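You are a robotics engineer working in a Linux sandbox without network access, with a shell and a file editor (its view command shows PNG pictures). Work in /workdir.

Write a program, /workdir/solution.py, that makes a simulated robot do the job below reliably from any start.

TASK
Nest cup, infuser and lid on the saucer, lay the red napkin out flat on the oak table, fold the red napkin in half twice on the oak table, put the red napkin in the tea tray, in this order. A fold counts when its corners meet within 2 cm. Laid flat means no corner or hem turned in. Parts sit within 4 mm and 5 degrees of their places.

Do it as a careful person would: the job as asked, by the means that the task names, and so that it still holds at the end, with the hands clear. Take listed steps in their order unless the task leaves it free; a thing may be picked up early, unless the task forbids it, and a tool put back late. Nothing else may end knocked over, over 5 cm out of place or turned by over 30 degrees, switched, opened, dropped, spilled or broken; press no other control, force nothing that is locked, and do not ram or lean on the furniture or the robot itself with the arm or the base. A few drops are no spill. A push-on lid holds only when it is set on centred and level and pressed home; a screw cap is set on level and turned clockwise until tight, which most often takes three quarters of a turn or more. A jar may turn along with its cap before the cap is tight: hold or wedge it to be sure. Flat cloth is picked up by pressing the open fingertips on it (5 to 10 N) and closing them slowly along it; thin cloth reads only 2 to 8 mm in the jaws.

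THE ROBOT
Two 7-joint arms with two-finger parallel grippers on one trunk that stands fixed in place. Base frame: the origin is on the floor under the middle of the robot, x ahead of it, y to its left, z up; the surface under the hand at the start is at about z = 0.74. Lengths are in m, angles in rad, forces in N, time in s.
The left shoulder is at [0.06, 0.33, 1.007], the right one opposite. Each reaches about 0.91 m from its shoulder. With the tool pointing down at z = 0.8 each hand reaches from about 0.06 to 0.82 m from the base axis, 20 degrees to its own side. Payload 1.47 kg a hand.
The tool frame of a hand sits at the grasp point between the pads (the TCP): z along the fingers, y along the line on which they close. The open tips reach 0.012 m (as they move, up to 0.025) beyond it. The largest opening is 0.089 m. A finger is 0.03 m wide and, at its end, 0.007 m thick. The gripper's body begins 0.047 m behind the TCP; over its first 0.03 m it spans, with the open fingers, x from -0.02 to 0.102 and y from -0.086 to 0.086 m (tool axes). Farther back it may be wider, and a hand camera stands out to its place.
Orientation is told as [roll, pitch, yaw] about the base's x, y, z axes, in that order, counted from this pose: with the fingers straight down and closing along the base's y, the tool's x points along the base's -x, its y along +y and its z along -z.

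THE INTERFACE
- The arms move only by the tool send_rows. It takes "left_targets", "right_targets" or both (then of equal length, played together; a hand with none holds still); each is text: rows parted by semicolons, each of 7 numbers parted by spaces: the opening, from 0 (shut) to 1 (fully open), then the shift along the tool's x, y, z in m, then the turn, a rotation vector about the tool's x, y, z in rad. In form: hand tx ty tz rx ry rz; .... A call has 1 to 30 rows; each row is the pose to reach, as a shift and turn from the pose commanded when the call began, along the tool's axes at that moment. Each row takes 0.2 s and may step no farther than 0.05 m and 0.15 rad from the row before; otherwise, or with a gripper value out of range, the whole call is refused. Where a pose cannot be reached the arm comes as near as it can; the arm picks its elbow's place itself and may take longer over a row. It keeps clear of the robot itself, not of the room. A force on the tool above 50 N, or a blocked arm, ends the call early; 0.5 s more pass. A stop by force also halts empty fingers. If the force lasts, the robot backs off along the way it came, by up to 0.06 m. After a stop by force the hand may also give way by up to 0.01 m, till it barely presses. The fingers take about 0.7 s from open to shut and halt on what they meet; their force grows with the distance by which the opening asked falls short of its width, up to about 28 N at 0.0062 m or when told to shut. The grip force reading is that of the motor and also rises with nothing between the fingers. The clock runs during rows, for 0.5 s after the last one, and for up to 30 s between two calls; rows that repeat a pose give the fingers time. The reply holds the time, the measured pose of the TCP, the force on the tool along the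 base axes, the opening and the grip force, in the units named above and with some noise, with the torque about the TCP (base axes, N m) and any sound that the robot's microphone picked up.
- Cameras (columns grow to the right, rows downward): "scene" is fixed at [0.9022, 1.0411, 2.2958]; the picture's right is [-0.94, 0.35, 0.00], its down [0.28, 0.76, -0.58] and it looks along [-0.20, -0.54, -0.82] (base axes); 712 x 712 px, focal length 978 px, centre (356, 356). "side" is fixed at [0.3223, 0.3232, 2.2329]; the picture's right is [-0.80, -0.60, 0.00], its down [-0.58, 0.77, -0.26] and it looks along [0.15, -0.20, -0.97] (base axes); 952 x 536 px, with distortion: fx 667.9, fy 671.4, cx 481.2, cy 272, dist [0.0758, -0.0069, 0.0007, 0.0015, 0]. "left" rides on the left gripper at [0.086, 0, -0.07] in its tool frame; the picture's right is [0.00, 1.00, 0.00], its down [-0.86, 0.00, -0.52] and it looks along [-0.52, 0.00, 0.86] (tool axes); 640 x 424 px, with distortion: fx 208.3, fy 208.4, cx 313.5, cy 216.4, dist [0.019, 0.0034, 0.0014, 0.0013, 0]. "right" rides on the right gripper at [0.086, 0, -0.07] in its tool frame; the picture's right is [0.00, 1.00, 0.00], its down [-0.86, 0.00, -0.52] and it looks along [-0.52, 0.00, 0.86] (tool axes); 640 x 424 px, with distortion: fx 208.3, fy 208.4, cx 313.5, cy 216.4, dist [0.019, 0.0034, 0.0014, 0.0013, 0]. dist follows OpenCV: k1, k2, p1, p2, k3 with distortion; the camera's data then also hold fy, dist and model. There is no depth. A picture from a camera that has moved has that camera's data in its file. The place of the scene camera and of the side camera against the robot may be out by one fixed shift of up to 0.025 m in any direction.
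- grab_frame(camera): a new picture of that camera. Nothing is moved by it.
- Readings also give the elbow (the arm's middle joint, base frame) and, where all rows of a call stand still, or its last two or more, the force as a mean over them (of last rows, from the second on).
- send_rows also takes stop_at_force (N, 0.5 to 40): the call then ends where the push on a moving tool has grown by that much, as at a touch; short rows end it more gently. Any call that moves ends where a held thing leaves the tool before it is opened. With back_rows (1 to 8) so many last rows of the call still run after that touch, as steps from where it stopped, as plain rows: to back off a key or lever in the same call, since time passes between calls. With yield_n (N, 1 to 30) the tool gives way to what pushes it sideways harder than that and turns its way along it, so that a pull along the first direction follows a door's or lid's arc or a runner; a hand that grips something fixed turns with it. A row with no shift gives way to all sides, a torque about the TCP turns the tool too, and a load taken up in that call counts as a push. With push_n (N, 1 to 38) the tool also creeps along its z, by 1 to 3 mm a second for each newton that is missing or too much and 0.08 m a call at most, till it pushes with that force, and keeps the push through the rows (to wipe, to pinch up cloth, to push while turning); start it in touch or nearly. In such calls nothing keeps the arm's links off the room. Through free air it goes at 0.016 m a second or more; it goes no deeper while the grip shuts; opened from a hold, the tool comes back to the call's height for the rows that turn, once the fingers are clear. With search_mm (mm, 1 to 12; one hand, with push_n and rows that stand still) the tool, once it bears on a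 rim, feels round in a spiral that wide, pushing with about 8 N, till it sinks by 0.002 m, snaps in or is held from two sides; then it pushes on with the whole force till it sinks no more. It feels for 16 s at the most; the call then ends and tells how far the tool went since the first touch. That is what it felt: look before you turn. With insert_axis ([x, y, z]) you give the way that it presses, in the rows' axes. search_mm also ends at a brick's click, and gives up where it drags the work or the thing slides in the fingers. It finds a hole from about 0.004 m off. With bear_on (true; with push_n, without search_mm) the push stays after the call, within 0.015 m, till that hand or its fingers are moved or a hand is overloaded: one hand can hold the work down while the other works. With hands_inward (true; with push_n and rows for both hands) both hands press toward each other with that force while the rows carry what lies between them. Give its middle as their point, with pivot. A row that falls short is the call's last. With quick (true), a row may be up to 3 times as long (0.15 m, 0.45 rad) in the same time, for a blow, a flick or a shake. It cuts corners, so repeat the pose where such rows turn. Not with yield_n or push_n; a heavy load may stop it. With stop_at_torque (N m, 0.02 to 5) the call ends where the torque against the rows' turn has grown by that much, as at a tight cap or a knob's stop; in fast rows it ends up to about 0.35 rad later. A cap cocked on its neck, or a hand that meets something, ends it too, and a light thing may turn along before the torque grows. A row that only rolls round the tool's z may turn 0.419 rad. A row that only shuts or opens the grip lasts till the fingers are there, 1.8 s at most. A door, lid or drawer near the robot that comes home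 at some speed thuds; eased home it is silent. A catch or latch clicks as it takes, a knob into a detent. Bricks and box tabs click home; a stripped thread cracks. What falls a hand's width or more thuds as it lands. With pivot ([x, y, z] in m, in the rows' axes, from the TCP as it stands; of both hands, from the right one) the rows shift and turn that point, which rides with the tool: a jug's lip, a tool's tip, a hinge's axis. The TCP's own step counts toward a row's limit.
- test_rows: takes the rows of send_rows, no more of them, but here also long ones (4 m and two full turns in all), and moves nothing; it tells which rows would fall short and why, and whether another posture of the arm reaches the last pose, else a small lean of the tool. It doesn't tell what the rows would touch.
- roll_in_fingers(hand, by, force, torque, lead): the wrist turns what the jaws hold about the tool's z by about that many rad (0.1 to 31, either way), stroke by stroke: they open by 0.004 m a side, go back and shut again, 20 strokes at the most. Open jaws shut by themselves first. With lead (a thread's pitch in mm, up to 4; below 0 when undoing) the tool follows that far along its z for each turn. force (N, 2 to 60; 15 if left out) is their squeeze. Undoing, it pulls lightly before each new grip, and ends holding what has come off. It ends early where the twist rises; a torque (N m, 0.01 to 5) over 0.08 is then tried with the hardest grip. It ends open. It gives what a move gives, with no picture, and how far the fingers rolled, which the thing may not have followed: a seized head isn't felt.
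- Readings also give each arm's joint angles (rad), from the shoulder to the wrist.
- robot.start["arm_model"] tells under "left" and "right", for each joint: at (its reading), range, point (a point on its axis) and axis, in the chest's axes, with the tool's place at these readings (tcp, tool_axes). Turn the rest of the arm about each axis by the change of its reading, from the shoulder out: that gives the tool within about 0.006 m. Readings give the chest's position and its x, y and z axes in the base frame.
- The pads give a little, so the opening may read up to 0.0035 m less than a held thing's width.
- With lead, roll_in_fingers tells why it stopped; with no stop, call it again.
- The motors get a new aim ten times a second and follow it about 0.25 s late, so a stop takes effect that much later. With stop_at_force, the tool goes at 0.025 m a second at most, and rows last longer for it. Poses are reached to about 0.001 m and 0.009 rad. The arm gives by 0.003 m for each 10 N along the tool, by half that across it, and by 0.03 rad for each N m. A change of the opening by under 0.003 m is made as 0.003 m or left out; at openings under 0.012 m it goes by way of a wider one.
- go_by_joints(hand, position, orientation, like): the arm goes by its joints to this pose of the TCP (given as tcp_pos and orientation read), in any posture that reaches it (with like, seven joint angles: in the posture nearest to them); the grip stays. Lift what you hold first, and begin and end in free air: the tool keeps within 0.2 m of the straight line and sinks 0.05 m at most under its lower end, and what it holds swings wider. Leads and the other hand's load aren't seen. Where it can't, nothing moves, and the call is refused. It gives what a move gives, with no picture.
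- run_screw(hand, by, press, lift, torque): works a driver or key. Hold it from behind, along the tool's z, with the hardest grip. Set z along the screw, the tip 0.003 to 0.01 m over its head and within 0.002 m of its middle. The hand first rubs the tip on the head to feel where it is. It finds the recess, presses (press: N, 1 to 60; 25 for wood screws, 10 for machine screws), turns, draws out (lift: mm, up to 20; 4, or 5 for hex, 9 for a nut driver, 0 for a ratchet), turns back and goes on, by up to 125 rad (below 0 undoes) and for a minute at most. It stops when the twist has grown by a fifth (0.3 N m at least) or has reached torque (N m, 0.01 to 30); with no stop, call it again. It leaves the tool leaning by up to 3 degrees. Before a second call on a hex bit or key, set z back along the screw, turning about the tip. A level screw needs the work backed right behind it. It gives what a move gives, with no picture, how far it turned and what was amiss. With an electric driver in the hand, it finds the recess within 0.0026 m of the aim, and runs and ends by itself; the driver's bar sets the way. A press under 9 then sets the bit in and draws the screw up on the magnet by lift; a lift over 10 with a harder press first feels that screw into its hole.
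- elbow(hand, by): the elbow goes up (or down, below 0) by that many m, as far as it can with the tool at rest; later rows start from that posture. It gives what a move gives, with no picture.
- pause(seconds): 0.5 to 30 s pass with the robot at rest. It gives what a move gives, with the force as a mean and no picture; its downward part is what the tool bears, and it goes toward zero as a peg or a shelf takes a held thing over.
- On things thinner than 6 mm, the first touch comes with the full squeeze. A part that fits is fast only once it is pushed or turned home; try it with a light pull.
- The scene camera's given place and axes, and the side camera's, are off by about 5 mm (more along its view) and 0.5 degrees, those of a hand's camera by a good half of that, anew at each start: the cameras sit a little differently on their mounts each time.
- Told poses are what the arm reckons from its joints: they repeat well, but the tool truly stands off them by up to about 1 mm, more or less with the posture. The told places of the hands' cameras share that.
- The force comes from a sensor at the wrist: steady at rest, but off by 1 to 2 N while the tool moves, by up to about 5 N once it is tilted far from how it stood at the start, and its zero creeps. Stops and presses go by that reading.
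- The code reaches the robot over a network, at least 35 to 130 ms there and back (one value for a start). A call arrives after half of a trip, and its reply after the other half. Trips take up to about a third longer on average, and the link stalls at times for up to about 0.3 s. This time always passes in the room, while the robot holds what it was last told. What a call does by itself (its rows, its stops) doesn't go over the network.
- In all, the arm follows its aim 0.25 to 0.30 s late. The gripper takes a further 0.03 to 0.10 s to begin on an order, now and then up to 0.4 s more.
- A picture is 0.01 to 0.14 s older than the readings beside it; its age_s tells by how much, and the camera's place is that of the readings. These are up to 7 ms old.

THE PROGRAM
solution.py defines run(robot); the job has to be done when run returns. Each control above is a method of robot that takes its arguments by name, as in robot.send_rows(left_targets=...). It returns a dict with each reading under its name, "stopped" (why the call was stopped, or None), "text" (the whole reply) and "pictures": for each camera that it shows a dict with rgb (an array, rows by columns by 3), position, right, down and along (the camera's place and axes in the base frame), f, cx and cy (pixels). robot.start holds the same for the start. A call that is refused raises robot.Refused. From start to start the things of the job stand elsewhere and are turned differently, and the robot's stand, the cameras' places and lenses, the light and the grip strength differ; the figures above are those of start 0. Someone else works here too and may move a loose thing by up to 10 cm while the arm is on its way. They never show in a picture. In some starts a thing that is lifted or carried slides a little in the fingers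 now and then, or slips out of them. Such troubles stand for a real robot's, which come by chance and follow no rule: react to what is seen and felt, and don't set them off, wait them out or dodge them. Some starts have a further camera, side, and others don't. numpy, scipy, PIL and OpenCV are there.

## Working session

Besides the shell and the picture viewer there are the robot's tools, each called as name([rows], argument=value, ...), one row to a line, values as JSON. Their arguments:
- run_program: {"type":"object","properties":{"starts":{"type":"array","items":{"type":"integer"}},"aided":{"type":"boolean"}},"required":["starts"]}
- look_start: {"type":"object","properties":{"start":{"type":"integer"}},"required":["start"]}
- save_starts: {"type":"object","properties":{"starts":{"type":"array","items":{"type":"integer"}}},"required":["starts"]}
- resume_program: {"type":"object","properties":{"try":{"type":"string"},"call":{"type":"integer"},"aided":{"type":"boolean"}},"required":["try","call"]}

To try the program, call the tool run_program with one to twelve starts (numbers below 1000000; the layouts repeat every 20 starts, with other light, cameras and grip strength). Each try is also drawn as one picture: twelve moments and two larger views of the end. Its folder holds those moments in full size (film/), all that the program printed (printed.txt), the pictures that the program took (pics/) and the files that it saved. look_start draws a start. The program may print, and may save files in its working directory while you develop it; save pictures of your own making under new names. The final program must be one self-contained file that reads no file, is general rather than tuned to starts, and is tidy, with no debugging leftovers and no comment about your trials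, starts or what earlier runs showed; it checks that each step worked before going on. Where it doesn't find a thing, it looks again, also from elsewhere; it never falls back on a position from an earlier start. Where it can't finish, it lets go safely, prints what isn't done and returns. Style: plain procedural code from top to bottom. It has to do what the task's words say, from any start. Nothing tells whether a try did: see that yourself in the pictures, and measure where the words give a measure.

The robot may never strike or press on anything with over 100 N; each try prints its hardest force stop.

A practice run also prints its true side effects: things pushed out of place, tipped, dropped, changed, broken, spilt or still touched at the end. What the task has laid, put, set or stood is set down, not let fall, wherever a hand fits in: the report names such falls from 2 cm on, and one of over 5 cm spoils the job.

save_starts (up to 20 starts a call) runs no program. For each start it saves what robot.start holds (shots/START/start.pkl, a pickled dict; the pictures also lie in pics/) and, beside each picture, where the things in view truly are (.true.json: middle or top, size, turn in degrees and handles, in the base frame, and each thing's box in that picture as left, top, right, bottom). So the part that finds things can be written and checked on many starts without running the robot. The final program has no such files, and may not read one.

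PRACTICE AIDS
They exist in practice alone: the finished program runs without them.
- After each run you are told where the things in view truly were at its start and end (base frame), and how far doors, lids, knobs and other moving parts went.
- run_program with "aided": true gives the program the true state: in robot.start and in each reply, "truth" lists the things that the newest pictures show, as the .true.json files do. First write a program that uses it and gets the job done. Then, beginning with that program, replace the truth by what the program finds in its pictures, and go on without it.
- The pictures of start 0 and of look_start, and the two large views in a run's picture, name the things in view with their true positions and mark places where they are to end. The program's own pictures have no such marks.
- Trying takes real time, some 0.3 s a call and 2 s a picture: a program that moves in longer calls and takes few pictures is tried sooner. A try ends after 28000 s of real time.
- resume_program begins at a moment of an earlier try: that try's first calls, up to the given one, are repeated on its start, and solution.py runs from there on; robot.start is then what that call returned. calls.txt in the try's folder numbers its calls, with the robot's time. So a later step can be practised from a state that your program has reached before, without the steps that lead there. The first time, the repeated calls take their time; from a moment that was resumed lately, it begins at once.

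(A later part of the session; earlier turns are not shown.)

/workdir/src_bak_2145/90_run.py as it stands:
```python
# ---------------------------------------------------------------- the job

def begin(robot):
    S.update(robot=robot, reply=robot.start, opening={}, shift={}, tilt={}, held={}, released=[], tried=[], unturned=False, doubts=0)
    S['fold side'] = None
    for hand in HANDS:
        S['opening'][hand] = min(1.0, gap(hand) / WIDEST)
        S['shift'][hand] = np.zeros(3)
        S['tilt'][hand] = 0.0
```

```bash
cd /workdir && cat src/70_fold.py src/75_stow.py src/90_run.py
```

```text
# ---------------------------------------------------------------- folding the napkin and putting it away

WIDE_PINCH = 0.85
# The right hand's x and y, the turn (degrees) and the height on the way that lays the doubled napkin lengthwise.
CURVE = [(0.19, 0, 0, 0.93), (0.19, 0, 0, 0.85), (0.27, 0, 5, 0.83), (0.33, 0.02, 25, 0.81), (0.35, 0.035, 50, 0.79),
         (0.352, 0.035, 75, 0.776), (0.352, 0.03, 75, 0.746), (0.36, 0, 75, 0.745)]
SLANT = 0.3
# The least and the most width of the top layer after each fold.
TOP_LAYER = {1: (0.155, 0.170), 2: (0.158, 0.172)}
# The way still to go, the height and the roll of the hands as they lay the hanging halves down, and as they slip off the fold.
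ROLLED = [(0.03, 0.17, 0.3), (0.185, 0.15, 0.65), (0.16, 0.125, 0.65), (0.125, 0.105, 0.65), (0.085, 0.085, 0.65), (0.05, 0.05, 0.65),
          (0.02, 0.014, 0.65), (0, 0.014, 0.65)]
ROLLED_OFF = [(-0.045, 0.014, 0.5), (-0.05, 0.06, 0.3), (0.02, 0.17, 0.0)]


def aim_pinches(view, grasps, opening):
    """The poses for pinches of the mapped napkin, after a close look that it is still there. None if it is not."""
    aims = {}
    for hand, grasp in grasps.items():
        close = map_cloth(look(hand), grasp['xy'], 0.2) if hover(hand, grasp, HOVER * UP) else None
        shift, alike = shift_between(view, close, grasp['xy']) if close else (None, 0.0)
        if alike < 0.85 - 0.2 * S['doubts']:
            S['doubts'] = min(S['doubts'] + 1, 2)
            return None
        aims[hand] = (grasp['pose'][0] + at(shift, 0), grasp['pose'][1])
    S['held'] = {hand: dict(grasp, opening=opening) for hand, grasp in grasps.items()}
    S['released'], S['doubts'] = [], 0
    return aims


def first_fold(view, corners):
    """Lifts the flat napkin by the middles of two hems, so that its halves hang together, and lays it down double."""
    mark_top()  # dbg
    ends = {'left': corners[[2, 3]].mean(0), 'right': corners[[0, 1]].mean(0)}
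    across = unit(heading(ends['left'] - ends['right']))
    grasps = pinch_pair(*([way for way in pinches(hand, ends[hand] - OUTWARD[hand] * 0.015 * across, across) if np.sin(way['yaw']) < 0]
                          for hand in HANDS))
    side = min(max(S['tray side'] + 0.07, 0.07), S['edge'] - 0.335)
    places = lambda steps: {hand: [(*(np.array([x, side + y]) + span * unit(np.radians(90 - turn))), z, np.radians(-90 - turn))
                                   for x, y, turn, z in steps] for hand, span in zip(HANDS, (0.302, 0))}
    aims = grasps and aim_pinches(view, grasps, PINCH)
    if aims:
        press(aims, PINCH)
    if aims and pinch(HANDS):
        S['one layer'] = max(gap(hand) for hand in HANDS)
        for hand in HANDS:
            S['held'][hand]['flap'] = 1
        if (lead({hand: [(*fingertips(hand)[:2], 0.92, grasp['yaw'])] for hand, grasp in grasps.items()})
                and lead(places(CURVE[:1]), hold=2) and lead(places(CURVE[1:-2]))):
            lead(places(CURVE[-2:]), step=0.008)
        S['napkin'], S['folds'], S['fold side'] = np.array([0.48, side + 0.09]), 1, unit(np.radians(-CURVE[-1][2]))
    put_down()


def midline(view):
    """The middles of the strip's long edges, half way between its ends."""
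    middle, along, _ = oblong(view)
    along = along * np.sign(along[0])
    across = along[::-1] * [-1, 1]
    a, s = np.array([along, across]) @ (view['outline'] - middle).T
    ends = lambda side: np.mean([np.median(a[(end * a > 0.13) & (abs(s - side * 0.05) < 0.022)]) for end in (-1, 1)])
    edge = lambda side: np.median(s[(abs(a) < 0.03) & (side * s > 0)])
    return {hand: middle + ends(side) * along + edge(side) * across for hand, side in OUTWARD.items()}


def pinch_midline(view):
    """Takes both layers of the strip at the middles of its crease and its hems. True if the hands hold them.

    The right hand lifts the crease into a tent, on which the left one closes without dragging one layer over the other."""
    edges = midline(view)
    across = unit(heading(edges['left'] - edges['right']))
    S['frame'] = (edges['left'] + edges['right']) / 2, across[::-1] * [1, -1], across; note('start')  # dbg
    spots = {'left': edges['left'] - 0.011 * across, 'right': edges['right'] + 0.018 * across}
    grasps = pinch_pair(*([way for way in pinches(hand, spots[hand], across) if OUTWARD[hand] * unit(way['yaw']) @ across < 0 < way['tilt']]
                          for hand in HANDS))
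    aims = grasps and aim_pinches(view, grasps, WIDE_PINCH)
    if not aims:
        return False
    press({'right': aims['right']}, PINCH)
    if not pinch(['right']):
        return False
    S['tilt']['right'] += 0.3
    lead({'right': [(*fingertips('right')[:2], TABLE + 0.05, yaw_of('right'))]}, step=0.008)
    S['tilt']['right'] -= 0.3
    note('raised')  # dbg
    p, R = aims['left']
    low = lambda opening: p + (tip_reach(opening) - TIP + 0.006) * UP
    move('left', p + 0.05 * UP, low(WIDE_PINCH), R=R, opening=WIDE_PINCH, step=0.012)
    look('left')  # dbg
    play({'left': [(low(g), R, g) for g in (0.7, 0.55, 0.4, 0.25, 0.1, 0, 0)]})
    note('pinch'); look('left'); look('right')  # dbg
    lead({hand: [(*fingertips(hand)[:2], TABLE + z, yaw_of(hand))] for hand, z in zip(HANDS, (0.02, 0.053))}, step=0.01)
    p, R = pos('right'), axes('right')
    play({'right': [(p, R, 0.35), (p - 0.016 * UP, R, 0.35)] + [(p - 0.033 * UP, R, g) for g in (0.35, 0.35, 0.1, 0, 0)]})
    note('deeper'); look('right')  # dbg
    return all(holds(hand) for hand in HANDS)


def rolled_poses(end, slant, span, steps):
    """The hands' poses in a stroke toward the robot that ends with the right fingertips at end."""
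    poses = {hand: [] for hand in HANDS}
    for hand, aside in zip(HANDS, (span, 0)):
        yaw = slant - OUTWARD[hand] * np.pi / 2
        for behind, z, roll in steps:
            R = tool(yaw, 0.05 * unit(yaw) + roll * unit(slant))
            poses[hand].append((at(end + behind * unit(slant) + aside * unit(slant + np.pi / 2), TABLE + z) - R @ [0.014, 0, TIP], R))
    return poses


def plan_rolled_lay(span):
    """The end and the slant of the stroke that keep best clear of the tray, the tea things and the arms' limits."""
    def merit(plan):
        end, slant = plan
        poses = rolled_poses(end, slant, span, ROLLED + ROLLED_OFF)['right']
        tray = min(tray_room(end + behind * unit(slant)) for behind in np.arange(-0.06, 0.2, 0.03))
        fits = all(in_reach('right', p, R, 0.003) and tea_room(p, R) > 0 for p, R in poses)
        return fits + 10 * min(tray, 0.055) - 0.5 * np.linalg.norm(end - [0.5, 0.05]) - 0.1 * abs(slant - SLANT)

    return max(((np.array([x, y]), slant) for x in (0.46, 0.48, 0.5, 0.52) for y in np.arange(0.05, 0.25, 0.01) for slant in (0.15, 0.3, 0.45)), key=merit)


def lay_rolled():
    """Lets the halves hang, and lays them down with the hands rolled, so that the layers bend little and keep their lengths."""
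    span = np.linalg.norm(fingertips('left') - fingertips('right')) + 0.001
    end, slant = plan_rolled_lay(span)
    log('   rolled', end, slant, span)  # dbg
    if (lead({hand: [(*fingertips(hand)[:2], TABLE + 0.16, yaw_of(hand))] for hand in HANDS}, step=0.02)
            and travel(rolled_poses(end, slant, span, ROLLED[:2]), step=0.025, hold=3)):
        S['frame'] = end, -unit(slant), unit(slant + np.pi / 2); note('hang'); look('left')  # dbg
        if travel(rolled_poses(end, slant, span, ROLLED[2:]), step=0.012):
            note('down'); look('left')  # dbg
            grip(HANDS, 0.25)
            travel(rolled_poses(end, slant, span, ROLLED_OFF[:-1]), step=0.008)
            travel(rolled_poses(end, slant, span, ROLLED_OFF[-1:]))
            S['held'] = {}
    S['folds'], S['fold side'] = 2, -unit(slant)
    S['napkin'] = end + 0.05 * unit(slant) + 0.07 * unit(slant + np.pi / 2)


def second_fold(view):
    """Lifts the strip by its midline, so that its halves hang together, and lays them down."""
    if pinch_midline(view):
        lay_rolled()
    put_down()
    note('end')  # dbg


def fold_side(view):
    """The way from the folded napkin's middle to its last fold."""
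    along = oblong(view)[1]
    return max((unit(heading(along) + k * np.pi / 2) for k in range(4)), key=lambda way: way @ S['fold side'])


def loose_corners(view):
    """The ways from the folded napkin's middle to where its corners should meet."""
    return [unit(heading(fold_side(view)) + turn) for turn in (-0.75 * np.pi, 0.75 * np.pi)[:3 - S['folds']]]


def corners_meet(view, outward, limit):
    """Looks closely whether the corners that show lie together, and whether the top layer leaves as much for those under it."""
    close = look_down(outermost(view, outward) - 0.02 * outward, 0.17, 0.12)
    if close is None:
        return False
    corner, _, alike = top_corner(close, outward)
    seen = np.array([corner] + [outermost(close, unit(heading(outward) + turn)) for turn in (-0.5, 0, 0.5)])
    spread = np.linalg.norm(seen[:, None] - seen, axis=-1).max()
    inside = (view['outline'] - corner) @ unit(heading(-outward) + np.array([-0.25, 0.25]) * np.pi)
    widths = [np.median([0, *inside[(abs(inside[:, 1 - k] - 0.04) < 0.02) & (inside[:, k] > 0.1), k]]) for k in (0, 1)]
    log('RES corner', 'spread %.1f alike %.2f' % (spread * 1000, alike), np.round(np.array(widths) * 1000, 1), 'true', true_pairs())  # dbg
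    show_close(close, seen)  # dbg
    least, most = TOP_LAYER[S['folds']]
    return spread < limit and alike > 0.88 and all(least < width < most for width in sorted(widths)[:S['folds']])


def is_folded(view, limit):
    """Whether the napkin lies as its folds should leave it, with its corners within limit of each other."""
    size = oblong(view)[2]
    log('RES folded?', S['folds'], size, 'fill %.3f' % (view['area'] / size.prod()), 'true', true_pairs())  # dbg
    if np.abs(size - [SIDE / S['folds'] + 0.008, SIDE / 2 + 0.008]).max() > 0.015 or view['area'] < 0.9 * size.prod():
        return False
    neat = all(corners_meet(view, outward, limit) for outward in loose_corners(view))
    move(napkin_hand(), at(pos(napkin_hand()), 0.97))
    return neat

# ---------------------------------------------------------------- putting the napkin in the tray

SWEEP = 0.97
# The way ahead and the height of a stroke that sets the hanging hems on the ground and lays the layers down after them.
LAY = [(-0.17, 0.25), (-0.17, 0.11), (-0.135, 0.092), (-0.095, 0.072), (-0.06, 0.05), (-0.035, 0.028), (-0.03, 0.008), (0, 0.005)]


def plan_carry(view):
    """The pinch that sweeps up the last fold, and the way along the tray in which it is laid down."""
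    middle, outward = oblong(view)[0], fold_side(view)
    S['fold side'] = outward
    across = outward[::-1] * [-1, 1]
    a, s = np.array([outward, across]) @ (view['outline'] - middle).T
    spot = middle + (a[abs(s) < 0.02].max() - 0.004 - SWEEP * WIDEST / 2) * outward
    S['frame'] = middle, -outward, -across; note('carry')  # dbg
    free = S['tray way'] * np.sign((S['tray'] - S['stack']) @ S['tray way'])
    ways = []
    for hand in HANDS:
        for way, goal in ((free, S['tray'] + 0.15 * free), (-free, S['tray'])):
            turn = wrap(heading(way) - heading(outward))
            ways += [dict(grasp, hand=hand, way=way, goal=goal, turn=turn)
                     for grasp in pinches(hand, spot, across, 0.05 * abs(turn) + 0.5 * (hand == 'left'), goal, turn)]
    return min(ways, key=lambda way: way['cost'], default=None)


def roll_out(hand, xy, way, yaw):
    """Draws the napkin along under the open fingertips, so that the edge that the pinch has tucked under rolls out behind it."""
    yaw = min((yaw + np.pi / 2, yaw - np.pi / 2), key=lambda y: abs(wrist_turn(hand, xy, y))
              - 30 * min(0.03, *(tea_room(at(xy + d * way, 0.77), tool(y)) for d in (0, 0.06))))
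    p, R = tips_at(hand, at(xy, TRAY_FLOOR), yaw)
    move(hand, p + 0.05 * UP, R=R, opening=0.7)
    move(hand, p - 0.002 * UP, step=0.01)
    play({hand: [(pos(hand) + at(d * way, 0), R, 0.7) for d in [0] * 4 + list(np.linspace(0, 0.06, 8))]}, push_n=7)
    move(hand, pos(hand) + 0.04 * UP, step=0.02)


def carry_to_tray(view):
    """Lifts the folded napkin by all four layers at its last fold and lays it in the free part of the tray."""
    grasp = plan_carry(view)
    if grasp is None:
        return
    hand, way, goal, yaw = grasp['hand'], grasp['way'], grasp['goal'], grasp['yaw'] + grasp['turn']
    log('   carry', hand, way, goal, round(grasp['cost'], 2), grasp['yaw'], grasp['tilt'], grasp['turn'])  # dbg
    if hand == 'right':
        park('left')
    places = lambda steps: {hand: [(*(goal + ahead * way), TRAY_FLOOR + z, yaw) for ahead, z in steps]}
    aims = aim_pinches(view, {hand: grasp}, SWEEP)
    if aims:
        press(aims, SWEEP)
    if not (aims and pinch([hand], -SWEEP * WIDEST / 2 * S['fold side'])):
        return put_down()
    note('pinch'); look(hand)  # dbg
    lifted = [(*(fingertips(hand)[:2] - 0.03 * S['fold side']), z, grasp['yaw']) for z in (TABLE + 0.1, TRAY_FLOOR + LAY[0][1])]
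    if not (lead({hand: lifted}) and lead(places(LAY[:2]), hold=2) and holds(hand)):
        return put_down()
    S['frame'] = goal, -way, way[::-1] * [1, -1]; note('hang'); look(hand)  # dbg
    lead(places(LAY[2:-2]), step=0.02)
    lead(places(LAY[-2:]), step=0.008)
    note('down')  # dbg
    p, R = pos(hand), axes(hand)
    for rows in (((0.005, 0, 0.3), (0.015, 0, 0.6)), ((0.015, 0.02, 0.7), (0.015, 0.045, 0.7))):
        play({hand: [(p + at(ahead * way, z), R, g) for ahead, z, g in rows]})
    S['held'] = {}
    look(hand)  # dbg
    roll_out(hand, goal - 0.04 * way, -way, yaw)
    note('end'); look(hand)  # dbg
    lift_off([hand])
    park(hand)
    S['napkin'], S['fold side'] = goal - 0.075 * way, way


# ---------------------------------------------------------------- the job

STEPS = ['nest the cup, the infuser and the lid on the saucer', 'lay the napkin flat', 'fold it twice', 'put it in the tray']


def begin(robot):
    S.update(robot=robot, reply=robot.start, opening={}, shift={}, tilt={}, held={}, released=[], tried=[], unturned=False, doubts=0,
             folds=0, done=0)
    for hand in HANDS:
        S['opening'][hand] = min(1.0, gap(hand) / WIDEST)
        S['shift'][hand] = np.zeros(3)
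        S['tilt'][hand] = 0.0


def work_napkin():
    """Looks at the napkin and takes the step that its state asks for, till it lies folded in the tray.

    A fold whose corners do not meet is opened and made anew."""
    tries = 0
    for _ in range(70):
        if dbg_stop(): raise Failed('time')  # dbg
        view, folds = look_at_napkin(), S['folds']
        dbg_view(view)  # dbg
        stowed = tray_room(view['outline']).max() < -0.008
        if folds == 0:
            corners = flat_corners(view)
            S['done'] = 1 if corners is None else 2
            if corners is None:
                spread_further(view)
            else:
                first_fold(view, corners)
        elif tries > 3 or not is_folded(view, 0.016 if stowed else 0.015):
            S['done'] = 1
            shake_out(view, loose_corners(view), 1.3 * S['one layer'] if tries < 2 else WIDEST)
        elif folds == 1:
            second_fold(view)
        elif stowed:
            S['done'] = 4
            return
        else:
            S['done'] = 3
            locate_stack()
            carry_to_tray(view)
        tries = tries + 1 if S['folds'] == folds else 0
    raise Failed('the napkin does not come to lie as it should')


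def run(robot):
    begin(robot)
    try:
        survey()
        nest_tea()
        locate_tray()
        S['done'] = 1
        choose_lane()
        log('lane', S['lane'], S['tray side'], S['edge'], S['stack'], S['tray'], np.degrees(heading(S['tray way'])), S['shift'])  # dbg
        work_napkin()
        if not locate_stack():
            raise Failed('the lid does not show on the nested things any more')
        print('Done.')
    except (Failed, robot.Refused) as trouble:
        print('Stopped: %s. Not done: %s.' % (trouble, '; '.join(STEPS[S['done']:] or STEPS[:1])))
        if S['held']:
            put_down()
    for hand in HANDS:
        park(hand)
```

```bash
cd /workdir && for s in 23 31; do echo == $s; grep -vE "TRUE|uneven|close look|near|held" runs/200_start$s/log.txt | sed -n '10,200p' | cut -c1-200; done
```

```text
== 23
  49.7   44 find infuser (array([ 0.4024, -0.1357]), 0.9612874984741211)
  58.0   51 gripped infuser 0.0575
  68.7   62    stop: stopped in row 19 (right hand): the force on the tool changed by as much as was asked; the commanded pose now lies on the row's line, as far along as the tool got {'right': array(
  68.7   62 down infuser high -0.0006 [0.0, -0.4, 1.0] 0.0575
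  75.2   69 find lid (array([ 0.4659, -0.0413]), 0.7391546964645386)
  84.9   77 gripped lid 0.018
  94.5   88    stop: stopped in row 7 (right hand): the force on the tool changed by as much as was asked; the commanded pose now lies on the row's line, as far along as the tool got {'right': array([
  94.5   88 down lid high 0.0001 [0.0, -0.2, 0.5] 0.018
 101.4   95 tray [ 0.46 -0.12] 84.0 0.7712193
 101.4   95 lane 0.3571643680797489 0.12232873615949784 0.592 [ 0.4401 -0.2777] [ 0.46 -0.12] 84.0 {'left': array([-0.0015, -0.0005,  0.0003]), 'right': array([-0.0054,  0.0009,  0.005 ])}
 105.8  100 drag (array([0.5013, 0.517 ]), 0.97, 3) (array([0.6245, 0.3047]), 0.82, 0)
 120.2  122    pinched [0.002]
 136.6  151 pair (array([0.448 , 0.4632]), 0.96, 3) (array([0.323 , 0.2252]), 0.92, 0)
 159.2  182    pinched [0.0025, 0.002]
 159.2  182    lay way -1 half 0.152 [(np.float64(-1.8), 0, np.float64(0.3), 0.013), (np.float64(-1.8), 0, np.float64(0.2), 0.013)]
 186.6  239 pair (array([0.6079, 0.5318]), 0.96, 2) (array([0.6127, 0.2108]), 0.97, 1)
 210.8  275    pinched [0.002, 0.002]
 210.8  275    lay way 1 half 0.146 [(np.float64(-1.5), 0, np.float64(-0.1), 0.013), (np.float64(-1.5), -0.35, np.float64(-0.1), 0.013)]
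 218.1  292    taut 0.305 0.002 0.002
 244.3  345 pair (array([0.6345, 0.2036]), 0.91, 1) (array([0.3015, 0.1967]), 0.97, 0)
 276.3  403    pinched [0.0025, 0.0025]
 276.3  403    lay way 1 half 0.139 [(np.float64(-3.0), 0, np.float64(1.4), 0.013), (np.float64(-1.6), -0.35, np.float64(1.6), 0.051)]
 309.2  471 pair (array([0.6375, 0.5087]), 0.95, 1) (array([0.6048, 0.1825]), 0.95, 0)
 340.3  523    pinched [0.002, 0.0025]
 340.3  523    lay way 1 half 0.152 [(np.float64(-1.7), 0, np.float64(0.1), 0.013), (np.float64(-1.7), -0.35, np.float64(0.1), 0.013)]
 370.8  599    flat? [0.3322 0.327  0.333  0.3324] area 0.1093 out -0.0172 0.0052 [0.96, 0.96, 0.93, 0.95]
 370.8  599 pair (array([0.6347, 0.1964]), 0.93, 0) (array([0.3026, 0.1961]), 0.96, 3)
 394.4  658    pinched [0.0025, 0.002]
 394.4  658    lay way 1 half 0.138 [(np.float64(-3.1), 0, np.float64(1.5), 0.013), (np.float64(-1.5), -0.35, np.float64(1.5), 0.051)]
 428.3  764    flat? [0.3295 0.3332 0.3304 0.3335] area 0.1081 out -0.0585 0.0036 [0.48, 0.96, 0.86, 0.96, 0.73, 0.94, 0.17]
 428.3  764 pair (array([0.636 , 0.5108]), 0.96, 0) (array([0.6034, 0.1792]), 0.96, 3)
 455.3  833    pinched [0.002, 0.0025]
 455.3  833    lay way 1 half 0.152 [(np.float64(-1.7), 0, np.float64(0.1), 0.013), (np.float64(-1.7), -0.35, np.float64(0.1), 0.013)]
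 484.8  924 pair (array([0.6389, 0.2026]), 0.94, 3) (array([0.3066, 0.189 ]), 0.98, 2)
 510.9  987    pinched [0.002, 0.0015]
 510.9  987    lay way 1 half 0.139 [(np.float64(-3.0), 0, np.float64(1.4), 0.013), (np.float64(-1.5), -0.35, np.float64(1.5), 0.051)]
 546.6 1082 pair (array([0.64  , 0.5002]), 0.88, 3) (array([0.6024, 0.1796]), 0.94, 2)
 577.5 1170    pinched [0.002, 0.002]
 577.5 1170    lay way 1 half 0.152 [(np.float64(-1.8), 0, np.float64(0.2), 0.013), (np.float64(-1.7), -0.35, np.float64(0.1), 0.013)]
 608.5 1269    flat? [0.3327 0.3318 0.3307 0.3335] area 0.1111 out -0.0032 0.0044 [0.97, 0.95, 0.98, 0.96]
 612.4 1273    shift [-0. -0.] likeness 0.98 overlap 0.99
 617.3 1278    shift [ 2. -3.] likeness 0.99 overlap 0.99
 638.4 1335    pinched [0.0025, 0.0025]
 668.2 1428 RES folded? 1 [0.3428 0.1698] fill 0.943 true [  5.  11. 332. 337. 339. 343.]
 671.0 1433 RES corner spread 14.3 alike 0.99 [147.6 335.7] true [  5.  11. 332. 337. 339. 343.]
 672.8 1435 shake left [0.6185 0.4179] 0.98
 691.4 1486    pinched [0.0025]
 712.6 1552 pair (array([0.5133, 0.4137]), 0.83, 3) (array([0.3528, 0.2889]), 0.48, 0)
 739.4 1644    pinched [0.0025, 0.002]
 739.4 1644    lay way -1 half 0.142 [(np.float64(-2.4), 0, np.float64(0.9), 0.013), (np.float64(-2.3), -0.35, np.float64(2.3), 0.035)]
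 745.7 1676    stop: stopped in row 19 (right hand): the force on the tool passed its limit at 50 N (the readings are from after the stop); the commanded pose is now the measured one {'left': array([0
 767.6 1749 pair (array([0.482 , 0.5135]), 0.46, 3) (array([0.4926, 0.1851]), 0.46, 0)
 789.8 1837    pinched [0.0027, 0.0]
== 31
  49.0   42 find infuser (array([ 0.4772, -0.2445]), 0.9311027526855469)
  57.4   50 gripped infuser 0.0573
  68.7   64    stop: stopped in row 19 (right hand): the force on the tool changed by as much as was asked; the commanded pose now lies on the row's line, as far along as the tool got {'right': array(
  68.7   64 down infuser high 0.0000 [0.0, -0.1, 0.8] 0.0573
  75.6   71 find lid (array([ 0.5758, -0.3005]), 0.7789586186408997)
  84.4   78 gripped lid 0.0179
  94.6   90    stop: stopped in row 8 (right hand): the force on the tool changed by as much as was asked; the commanded pose now lies on the row's line, as far along as the tool got {'right': array([
  94.6   90 down lid high -0.0021 [0.1, 0.3, 0.6] 0.0179
 101.4   97 tray [ 0.495 -0.3  ] 178.5 0.7679455
 101.4   97 lane 0.1 -0.16402384964236658 0.444 [ 0.3341 -0.2977] [ 0.495 -0.3  ] 178.5 {'left': array([-0.0019,  0.0011,  0.0029]), 'right': array([-0.0032,  0.002 ,  0.0025])}
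 106.1  102 pair (array([0.4399, 0.3694]), 0.85, 3) (array([0.5741, 0.1726]), 0.9, 0)
 131.7  139    pinched [0.002, 0.002]
 131.7  139    lay way -1 half 0.152 [(np.float64(1.7), -0.65, np.float64(-0.1), 0.013), (np.float64(2.8), -0.5, np.float64(-1.3), 0.013)]
 162.3  195 pair (array([ 0.6133, -0.0307]), 0.95, 1) (array([ 0.289 , -0.0597]), 0.94, 0)
 190.8  239    pinched [0.002, 0.002]
 190.8  239    lay way 1 half 0.152 [(np.float64(-3.1), 0, np.float64(1.5), 0.013), (np.float64(-3.1), 0, np.float64(1.5), 0.013)]
 220.9  301    flat? [0.3292 0.3323 0.3297 0.3303] area 0.1105 out -0.0067 0.0057 [0.91, 0.94, 0.96, 0.93]
 225.2  304    shift [-1. -3.] likeness 0.98 overlap 0.98
 228.3  307    shift [-0. -5.] likeness 0.98 overlap 0.99
 239.6  330    pinched [0.002, 0.002]
 269.3  405 RES folded? 1 [0.3421 0.171 ] fill 0.968 true [  1.   7. 332. 333. 338. 339.]
 271.8  407 RES corner spread 8.1 alike 0.94 [160.8 331.4] true [  1.   7. 332. 333. 338. 339.]
 275.0  411 RES corner spread 4.8 alike 0.97 [338.6 164.1] true [  1.   7. 332. 333. 338. 339.]
 276.6  413 RES start a [-170 -164  169  168] s [80 79 78 79] z [1 5 1 1] max 339 tip [92 86] 0.0429 0.0429
 281.4  416    shift [-0. -5.] likeness 0.98 overlap 0.98
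 286.2  421    shift [-0. -1.] likeness 0.93 overlap 0.94
 294.0  440    pinched [0.0027]
 295.8  447 RES raised a [-145 -138  138  139] s [61 61 61 62] z [1 5 2 1] max 284 tip [ 0 88] 0.0359 0.0027
 301.1  465 RES pinch a [-116 -111  109  113] s [73 71 74 74] z [1 5 2 1] max 229 tip [-1 67] 0.0031 0.0027
 305.6  489 RES deeper a [-113 -108  108  110] s [71 69 72 73] z [1 5 1 1] max 223 tip [-2 68] 0.0031 0.0039
 305.6  490    rolled [0.5  0.05] 0.3 0.13241683025896775
 311.3  518 RES hang a [-180 -177 -201 -183] s [131 128 136 130] z [27 33 40 26] max 26 tip [-185  132] 0.0031 0.0035
 317.4  546 RES down a [-121 -111 -116 -123] s [131 131 139 134] z [1 1 3 2] max 13 tip [ -1 131] 0.0031 0.0035
 322.8  561 RES end a [-122 -112 -118 -125] s [131 131 138 133] z [1 1 3 2] max 13 tip [-20 132] 0.0222 0.0215
 330.3  571 RES folded? 2 [0.1773 0.1747] fill 0.936 true [ 4.  9.  9. 10. 10. 13.]
 332.2  573 RES corner spread 13.2 alike 0.98 [167.1 169.9] true [ 4.  9.  9. 10. 10. 13.]
 337.1  578 tray [ 0.495 -0.3  ] 178.5 0.716012
 343.0  585 RES carry a [83 73 79 86] s [77 77 85 80] z [1 1 3 2] max 13 tip [ 19 358] 0.0222 0.0889
 343.0  585    carry right [-0.9997  0.0262] [ 0.495 -0.3  ] 0.1 -1.272297447330992 0 -0.32467881824381983
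 347.6  590    shift [ 2. -5.] likeness 0.95 overlap 0.98
 356.6  630    pinched [0.0062]
 356.6  631 RES pinch a [87 76 79 89] s [82 81 86 84] z [1 1 3 2] max 14 tip [ 19 357] 0.0222 0.0062
 365.7  687 RES hang a [182 176 200 184] s [79 76 81 76] z [ 7  7 34  7] max 36 tip [-81 758] 0.0222 0.0059
 371.1  723 RES down a [105 100  79 109] s [83 80 89 75] z [ 8  7 10  8] max 34 tip [-81 758] 0.0222 0.0062
 382.2  758 RES end a [166 161 141 170] s [83 81 93 76] z [8 7 9 8] max 34 tip [-81 758] 0.0222 0.062
 387.7  766 RES folded? 2 [0.2196 0.1849] fill 0.746 true [ 5.  8. 10. 23. 27. 34.]
 387.7  766 shake right [ 0.681 -0.232] 0.34
 407.2  847    pinched [0.002]
 435.6  933 drag (array([0.7235, 0.0778]), 0.77, 0)
 447.6  963    pinched [0.002]
 466.1 1033 pair (array([ 0.5337, -0.0192]), 0.68, 2) (array([ 0.2495, -0.046 ]), 0.43, 3)
 491.4 1121    pinched [0.0023, 0.002]
 491.4 1121    lay way -1 half 0.119 [(np.float64(3.1), 0, np.float64(1.5), 0.035), (np.float64(-1.8), 0, np.float64(1.5), 0.035)]
 498.7 1159    stop: stopped in row 8 (left hand): the force on the tool changed by as much as was asked; the commanded pose now lies on the row's line, as far along as the tool got {'left': array([0.
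 498.7 1159    taut 0.249 0.002 0.0023
 523.5 1254 pair (array([0.4231, 0.2459]), 0.66, 3) (array([ 0.3012, -0.0322]), 0.46, 2)
 543.4 1302    pinched [0.0023, 0.002]
 543.4 1302    lay way 1 half 0.131 [(np.float64(2.2), 0, np.float64(0.4), 0.035), (np.float64(-1.8), 0, np.float64(0.4), 0.035)]
 571.1 1388 pair (array([0.2888, 0.2555]), 0.84, 0) (array([0.6158, 0.2627]), 0.85, 3)
 571.1 1388    jump refused right [0.5164 0.2338 0.9387] 3.0900912784086754 it found no way there; nothing moved
 574.0 1391    stop: [('right hand out of reach, approached as far as the arm can', 'row 10 (row 10: the arm would meet the other arm; short by 0.011 m and 0.017 rad)')] {'right': array([0.4908, 0.001
 575.3 1392    stop: [('right hand out of reach, approached as far as the arm can', 'row 1 (row 1: the arm would meet the other arm; short by 0.038 m and 0.035 rad)')] {'right': array([0.4904, 0.001 ,
 578.3 1396 pair (array([0.2887, 0.2562]), 0.88, 0) (array([0.6165, 0.2645]), 0.86, 3)
 578.3 1396    jump refused right [0.5185 0.231  0.9387] 3.13634192137602 it found no way there; nothing moved
 582.2 1400    stop: [('right hand out of reach, approached as far as the arm can', 'row 11 (row 11: the arm would meet the other arm; short by 0.023 m and 0.017 rad)')] {'right': array([0.4937, 0.024
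 583.0 1401    stop: [('right hand out of reach, approached as far as the arm can', 'row 1 (row 1: the arm would meet the other arm; short by 0.038 m and 0.035 rad)')] {'right': array([0.4937, 0.0242,
 586.6 1406 pair (array([ 0.5888, -0.0495]), 0.46, 3) (array([ 0.3206, -0.0351]), 0.59, 1)
 603.9 1443    pinched [0.0016, 0.0023]
 603.9 1443    lay way 1 half 0.116 [(np.float64(2.6), 0, np.float64(2.0), 0.035), (np.float64(-2.2), -0.2, np.float64(1.5), 0.035)]
 611.2 1473    stop: stopped in row 7 (right hand): the force on the tool changed by as much as was asked; the commanded pose now lies on the row's line, as far along as the tool got {'left': array([0
 611.2 1473    taut 0.236 0.0023 0.0016
 635.4 1545 pair (array([0.3416, 0.216 ]), 0.67, 1) (array([ 0.2975, -0.0383]), 0.94, 0)
 659.0 1611    pinched [0.002, 0.0023]
 659.0 1611    lay way -1 half 0.106 [(np.float64(-2.8), 0, np.float64(0.2), 0.035), (np.float64(-1.6), -0.2, np.float64(0.0), 0.013)]
 663.3 1629    stop: stopped in row 3 (left hand): the force on the tool changed by as much as was asked; the commanded pose now lies on the row's line, as far along as the tool got {'left': array([0.
 663.3 1629    taut 0.203 0.0023 0.002
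 688.1 1716 pair (array([ 0.612 , -0.0094]), 0.96, 1) (array([ 0.2771, -0.0076]), 0.86, 0)
 714.7 1783    pinched [0.002, 0.002]
 714.7 1783    lay way 1 half 0.152 [(np.float64(3.1), 0, np.float64(1.6), 0.013), (np.float64(3.0), 0, np.float64(1.7), 0.013)]
```

```bash
cd /workdir && for s in 35 37; do echo == $s; grep -vE "TRUE|uneven|close look|near|held" runs/200_start$s/log.txt | sed -n '17,200p' | cut -c1-200; done
```

```text
== 35
  97.2   92 find lid (array([ 0.6344, -0.3422]), 0.7959072589874268)
 106.8  101 gripped lid 0.0177
 117.3  114    stop: stopped in row 8 (right hand): the force on the tool changed by as much as was asked; the commanded pose now lies on the row's line, as far along as the tool got {'right': array([
 117.3  114 down lid high -0.0030 [-0.6, -0.1, 0.6] 0.0177
 124.6  120 tray [ 0.555 -0.36 ] 10.5 0.5159451
 124.6  120 lane 0.1 -0.19864552532613075 0.44 [ 0.3986 -0.3875] [ 0.555 -0.36 ] 10.5 {'left': array([-0.0034, -0.0003,  0.0028]), 'right': array([-0.0009, -0.0015,  0.0007])}
 129.4  125 pair (array([0.5228, 0.3818]), 0.93, 3) (array([0.5859, 0.1475]), 0.95, 0)
 129.4  125    jump refused right [0.5466 0.1506 0.9377] -2.1782239026850445 it found no way there; nothing moved
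 132.8  127    stop: [('right hand out of reach, approached as far as the arm can', 'row 10 (row 10: the arm would meet the other arm; short by 0.007 m and 0.017 rad)')] {'right': array([ 0.5183, -0.0
 134.2  128    stop: [('right hand out of reach, approached as far as the arm can', 'row 1 (row 1: the arm would meet the other arm; short by 0.035 m and 0.052 rad)')] {'right': array([ 0.5174, -0.001
 138.2  132 pair (array([0.5219, 0.3819]), 0.94, 3) (array([0.5847, 0.1472]), 0.93, 0)
 165.9  170    pinched [0.002, 0.002]
 165.9  170    lay way -1 half 0.134 [(np.float64(-1.7), 0, np.float64(0.1), 0.013), (np.float64(-2.2), -0.2, np.float64(-0.9), 0.051)]
 193.5  227    flat? [0.3267 0.3276 0.329  0.3305] area 0.1086 out -0.0072 0.0046 [0.94, 0.96, 0.94, 0.97]
 197.4  231    shift [-1. -0.] likeness 0.98 overlap 0.98
 201.6  234    shift [-2. -2.] likeness 0.98 overlap 0.99
 220.9  276    pinched [0.002, 0.0024]
 251.3  357 RES folded? 1 [0.34   0.1681] fill 0.974 true [  5.   5. 333. 335. 338. 339.]
 254.1  360 RES corner spread 2.2 alike 0.98 [164.2 337.8] true [  5.   5. 333. 335. 338. 339.]
 257.5  364 RES corner spread 13.9 alike 0.99 [334.4 162.4] true [  5.   5. 333. 335. 338. 339.]
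 260.2  367 RES start a [-166 -171  167  169] s [81 84 81 77] z [1 2 3 1] max 339 tip [93 89] 0.0423 0.0423
 264.1  370    shift [-1. -2.] likeness 0.98 overlap 0.99
 270.1  376    shift [-0.  1.] likeness 0.97 overlap 0.98
 283.5  411    pinched [0.002]
 285.5  419 RES raised a [-151 -148  147  156] s [64 64 54 54] z [1 2 3 1] max 307 tip [ 0 98] 0.0352 0.002
 291.9  435 RES pinch a [-149 -138  117  135] s [64 68 71 68] z [1 2 3 1] max 283 tip [-1 69] 0.0124 0.002
 301.9  466 RES deeper a [-144 -133  109  127] s [58 63 67 63] z [1 2 3 1] max 271 tip [-2 70] 0.0124 0.0027
 301.9  467    rolled [0.5  0.05] 0.3 0.13283583681439082
 307.8  493 RES hang a [-165 -180 -195 -194] s [106 123 121 129] z [ 1  9 36 15] max 49 tip [-185  133] 0.0121 0.0027
 313.5  517 RES down a [-159 -135 -121 -137] s [100 121 123 128] z [1 1 3 3] max 44 tip [  0 133] 0.0121 0.0027
 319.6  531 RES end a [-159 -135 -119 -136] s [100 121 124 129] z [1 1 3 2] max 47 tip [-20 134] 0.0219 0.0219
 327.9  539 RES folded? 2 [0.1956 0.1866] fill 0.859 true [ 8. 16. 18. 32. 37. 47.]
 327.9  539 shake left [0.6198 0.1916] 0.7
 344.0  586    pinched [0.0]
 352.5  598 RES folded? 2 [0.1912 0.1854] fill 0.877 true [ 9. 23. 27. 29. 35. 43.]
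 352.5  598 shake left [0.5867 0.2145] 0.58
 370.8  659    pinched [0.0015]
 391.8  736 pair (array([0.629, 0.2  ]), 0.7, 3) (array([0.33 , 0.036]), 0.53, 3)
 418.0  815    pinched [0.0024, 0.0015]
 418.0  815    lay way -1 half 0.147 [(np.float64(3.0), 0, np.float64(1.1), 0.035), (np.float64(-2.4), 0, np.float64(1.1), 0.035)]
 447.0  918 pair (array([0.2992, 0.1072]), 0.67, 0) (array([0.5875, 0.0446]), 0.94, 2)
 474.1  990    pinched [0.0024, 0.0009]
 493.4 1036 pair (array([0.3034, 0.1269]), 0.33, 3) (array([0.5948, 0.0303]), 0.96, 2)
 516.8 1095    pinched [0.002, 0.002]
 516.8 1095    lay way -1 half 0.125 [(np.float64(2.3), 0, np.float64(-1.3), 0.03), (np.float64(-2.7), 0, np.float64(-2.0), 0.013)]
 525.4 1132    taut 0.288 0.002 0.002
 552.0 1217 pair (array([0.532 , 0.1526]), 0.62, 3) (array([ 0.308 , -0.0566]), 0.49, 2)
 578.1 1286    pinched [0.0024, 0.002]
 578.1 1286    lay way 1 half 0.131 [(np.float64(2.0), 0, np.float64(0.8), 0.035), (np.float64(-1.7), 0, np.float64(0.8), 0.035)]
 608.1 1375 pair (array([0.3645, 0.3208]), 0.95, 0) (array([0.6115, 0.2565]), 0.65, 0)
 608.1 1376    jump refused right [0.574  0.1699 0.939 ] -1.8384663184457504 it found no way there; nothing moved
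 631.8 1418    pinched [0.002, 0.002]
 631.8 1418    lay way 1 half 0.112 [(np.float64(3.0), 0, np.float64(-1.4), 0.013), (np.float64(-1.8), -0.5, np.float64(-1.6), 0.035)]
 638.1 1440    stop: stopped in row 3 (right hand): the force on the tool changed by as much as was asked; the commanded pose now lies on the row's line, as far along as the tool got {'left': array([0
 638.1 1440    taut 0.216 0.002 0.002
 664.7 1514 pair (array([0.637 , 0.2175]), 0.95, 0) (array([0.3094, 0.222 ]), 0.62, 1)
 685.2 1556    pinched [0.002, 0.002]
 685.2 1556    lay way -1 half 0.145 [(np.float64(3.0), 0, np.float64(1.7), 0.013), (np.float64(-1.9), -0.35, np.float64(1.6), 0.035)]
 715.1 1652 pair (array([ 0.6353, -0.0567]), 0.92, 2) (array([ 0.311, -0.075]), 0.87, 1)
 740.6 1717    pinched [0.002, 0.002]
 740.6 1717    lay way 1 half 0.152 [(np.float64(-3.1), 0, np.float64(1.5), 0.013), (np.float64(-3.0), 0, np.float64(1.4), 0.013)]
== 37
  99.8   92 down lid high -0.0025 [-0.5, -0.2, 0.8] 0.018
 107.3  100 tray [ 0.455 -0.275] 87.0 0.73517096
 107.3  100 lane 0.2114884673051348 -0.03851153269486521 0.49 [ 0.4383 -0.4342] [ 0.455 -0.275] 87.0 {'left': array([-0.0044, -0.0014,  0.0061]), 'right': array([-0.0041,  0.0047, -0.0017])}
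 114.6  107 drag (array([0.5707, 0.3877]), 0.94, 3) (array([0.7444, 0.1765]), 0.88, 0)
 132.1  138    pinched [0.0021]
 150.4  172 pair (array([0.5025, 0.342 ]), 0.97, 3) (array([0.334 , 0.1095]), 0.77, 0)
 175.7  218    pinched [0.0015, 0.0021]
 175.7  218    lay way -1 half 0.142 [(np.float64(-2.3), 0, np.float64(0.7), 0.013), (np.float64(-1.8), 0, np.float64(0.6), 0.035)]
 204.3  278 pair (array([0.6164, 0.3611]), 0.97, 2) (array([0.5813, 0.0345]), 0.93, 1)
 225.7  308    pinched [0.0021, 0.0021]
 225.7  308    lay way 1 half 0.152 [(np.float64(-1.6), 0, np.float64(0.1), 0.013), (np.float64(-1.8), 0, np.float64(0.3), 0.013)]
 256.8  378    flat? [0.33   0.3323 0.3322 0.331 ] area 0.1108 out -0.0046 0.0039 [0.93, 0.96, 0.98, 0.98]
 260.7  382    shift [ 1. -3.] likeness 0.98 overlap 0.97
 264.7  385    shift [ 3. -5.] likeness 0.99 overlap 0.99
 280.2  419    pinched [0.0021, 0.0024]
 307.9  500 RES folded? 1 [0.3378 0.1709] fill 0.966 true [  5.   5. 331. 333. 336. 338.]
 310.8  503 RES corner spread 4.2 alike 0.94 [159.1 335.3] true [  5.   5. 331. 333. 336. 338.]
 314.3  507 RES corner spread 5.6 alike 0.98 [332.4 163.1] true [  5.   5. 331. 333. 336. 338.]
 317.1  509 RES start a [-166 -164  167  172] s [76 76 80 78] z [1 5 2 1] max 338 tip [90 83] 0.0429 0.0423
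 321.2  513    shift [ 2. -4.] likeness 0.99 overlap 0.99
 326.0  517    shift [ 2. -2.] likeness 0.98 overlap 0.97
 341.6  558    pinched [0.0021]
 343.4  568 RES raised a [-148 -140  150  159] s [58 58 47 47] z [1 5 3 1] max 307 tip [-1 87] 0.036 0.0021
 358.8  650 RES pinch a [-147 -124  137  153] s [58 71 53 50] z [1 4 3 1] max 299 tip [ 2 67] 0.0027 0.0021
 364.2  687 RES deeper a [-141 -121  128  144] s [50 66 48 43] z [1 1 3 1] max 285 tip [ 2 67] 0.0027 0.0027
 364.2  688    rolled [0.5  0.05] 0.3 0.13337443771148114
 370.3  726 RES hang a [-174 -176 -199 -194] s [105 126 119 106] z [ 1 23 26  4] max 38 tip [-185  133] 0.0027 0.0027
 375.6  760 RES down a [-153 -123 -134 -152] s [102 127 115 104] z [1 5 4 1] max 39 tip [ -1 132] 0.0027 0.0027
 382.4  784 RES end a [-153 -123 -134 -153] s [102 127 112 101] z [1 5 5 2] max 40 tip [-19 134] 0.0219 0.0219
 391.8  795 RES folded? 2 [0.1906 0.1891] fill 0.845 true [ 1. 19. 22. 22. 39. 40.]
 391.8  796 shake left [0.5777 0.2086] 0.45
 407.5  848    pinched [0.0021]
 426.9  918 pair (array([0.4753, 0.2782]), 0.73, 0) (array([0.32  , 0.1213]), 0.7, 1)
 450.5  980    pinched [0.0021, 0.0015]
 450.5  980    lay way -1 half 0.093 [(np.float64(2.2), 0, np.float64(0.8), 0.035), (np.float64(-1.4), -0.2, np.float64(1.1), 0.035)]
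 459.3 1018    taut 0.261 0.0012 0.0021
 484.2 1088 pair (array([0.6525, 0.308 ]), 0.96, 3) (array([ 0.6052, -0.0188]), 0.94, 2)
 505.8 1132    pinched [0.0021, 0.0021]
 505.8 1132    lay way 1 half 0.152 [(np.float64(-1.7), 0, np.float64(0.2), 0.013), (np.float64(-1.8), 0, np.float64(0.2), 0.013)]
 538.7 1235    flat? [0.3295 0.336  0.3126 0.3319] area 0.1107 out -0.0048 0.0189 [0.96, 0.96, 0.97, 0.7, 0.68]
 538.7 1235 pair (array([0.6334, 0.05  ]), 0.97, 2) (array([0.3039, 0.0496]), 0.96, 1)
 558.0 1272    pinched [0.0021, 0.0021]
 558.0 1272    lay way 1 half 0.152 [(np.float64(3.1), 0, np.float64(1.6), 0.013), (np.float64(-3.1), -0.2, np.float64(1.5), 0.013)]
 589.4 1355    flat? [0.3335 0.3287 0.3333 0.334 ] area 0.1106 out -0.0070 0.0044 [0.94, 0.95, 0.96, 0.95]
 593.3 1359    shift [ 2. -2.] likeness 0.98 overlap 0.98
 596.8 1363    shift [ 3. -5.] likeness 0.99 overlap 0.99
 619.1 1418    pinched [0.0024, 0.0024]
 647.0 1511 RES folded? 1 [0.3391 0.1826] fill 0.911 true [  4.   5. 333. 335. 336. 338.]
 649.9 1515 RES corner spread 4.5 alike 0.98 [159.7 333.1] true [  4.   5. 333. 335. 336. 338.]
 652.6 1519 RES corner spread 9.1 alike 0.99 [334.3 165.6] true [  4.   5. 333. 335. 336. 338.]
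 654.5 1522 RES start a [-166 -165  168  172] s [78 77 79 77] z [1 6 1 1] max 338 tip [91 91] 0.042 0.0423
 658.6 1527    shift [ 2. -4.] likeness 0.98 overlap 0.98
 663.8 1532    shift [ 2. -2.] likeness 0.95 overlap 0.94
 672.0 1558    pinched [0.0033]
 673.9 1569 RES raised a [-137 -136  140  144] s [60 59 60 60] z [1 5 1 1] max 281 tip [-1 88] 0.0351 0.0033
 680.0 1597 RES pinch a [-110 -109  113  117] s [70 70 71 70] z [1 5 1 1] max 227 tip [ 2 68] 0.0039 0.0033
 689.4 1649 RES deeper a [-109 -108  108  112] s [67 68 68 68] z [1 5 1 1] max 221 tip [ 1 68] 0.0039 0.0033
 689.4 1651    rolled [0.5  0.05] 0.3 0.1350399807509422
 695.6 1694 RES hang a [-191 -177 -195 -193] s [126 130 123 123] z [23 27 36 23] max 21 tip [-186  135] 0.0036 0.0033
 702.0 1735 RES down a [-125 -117 -121 -126] s [126 129 127 126] z [1 1 3 1] max 9 tip [  0 135] 0.0039 0.0033
 707.9 1754 RES end a [-127 -119 -124 -128] s [125 128 127 126] z [1 1 3 1] max 9 tip [-20 134] 0.0219 0.0219
```

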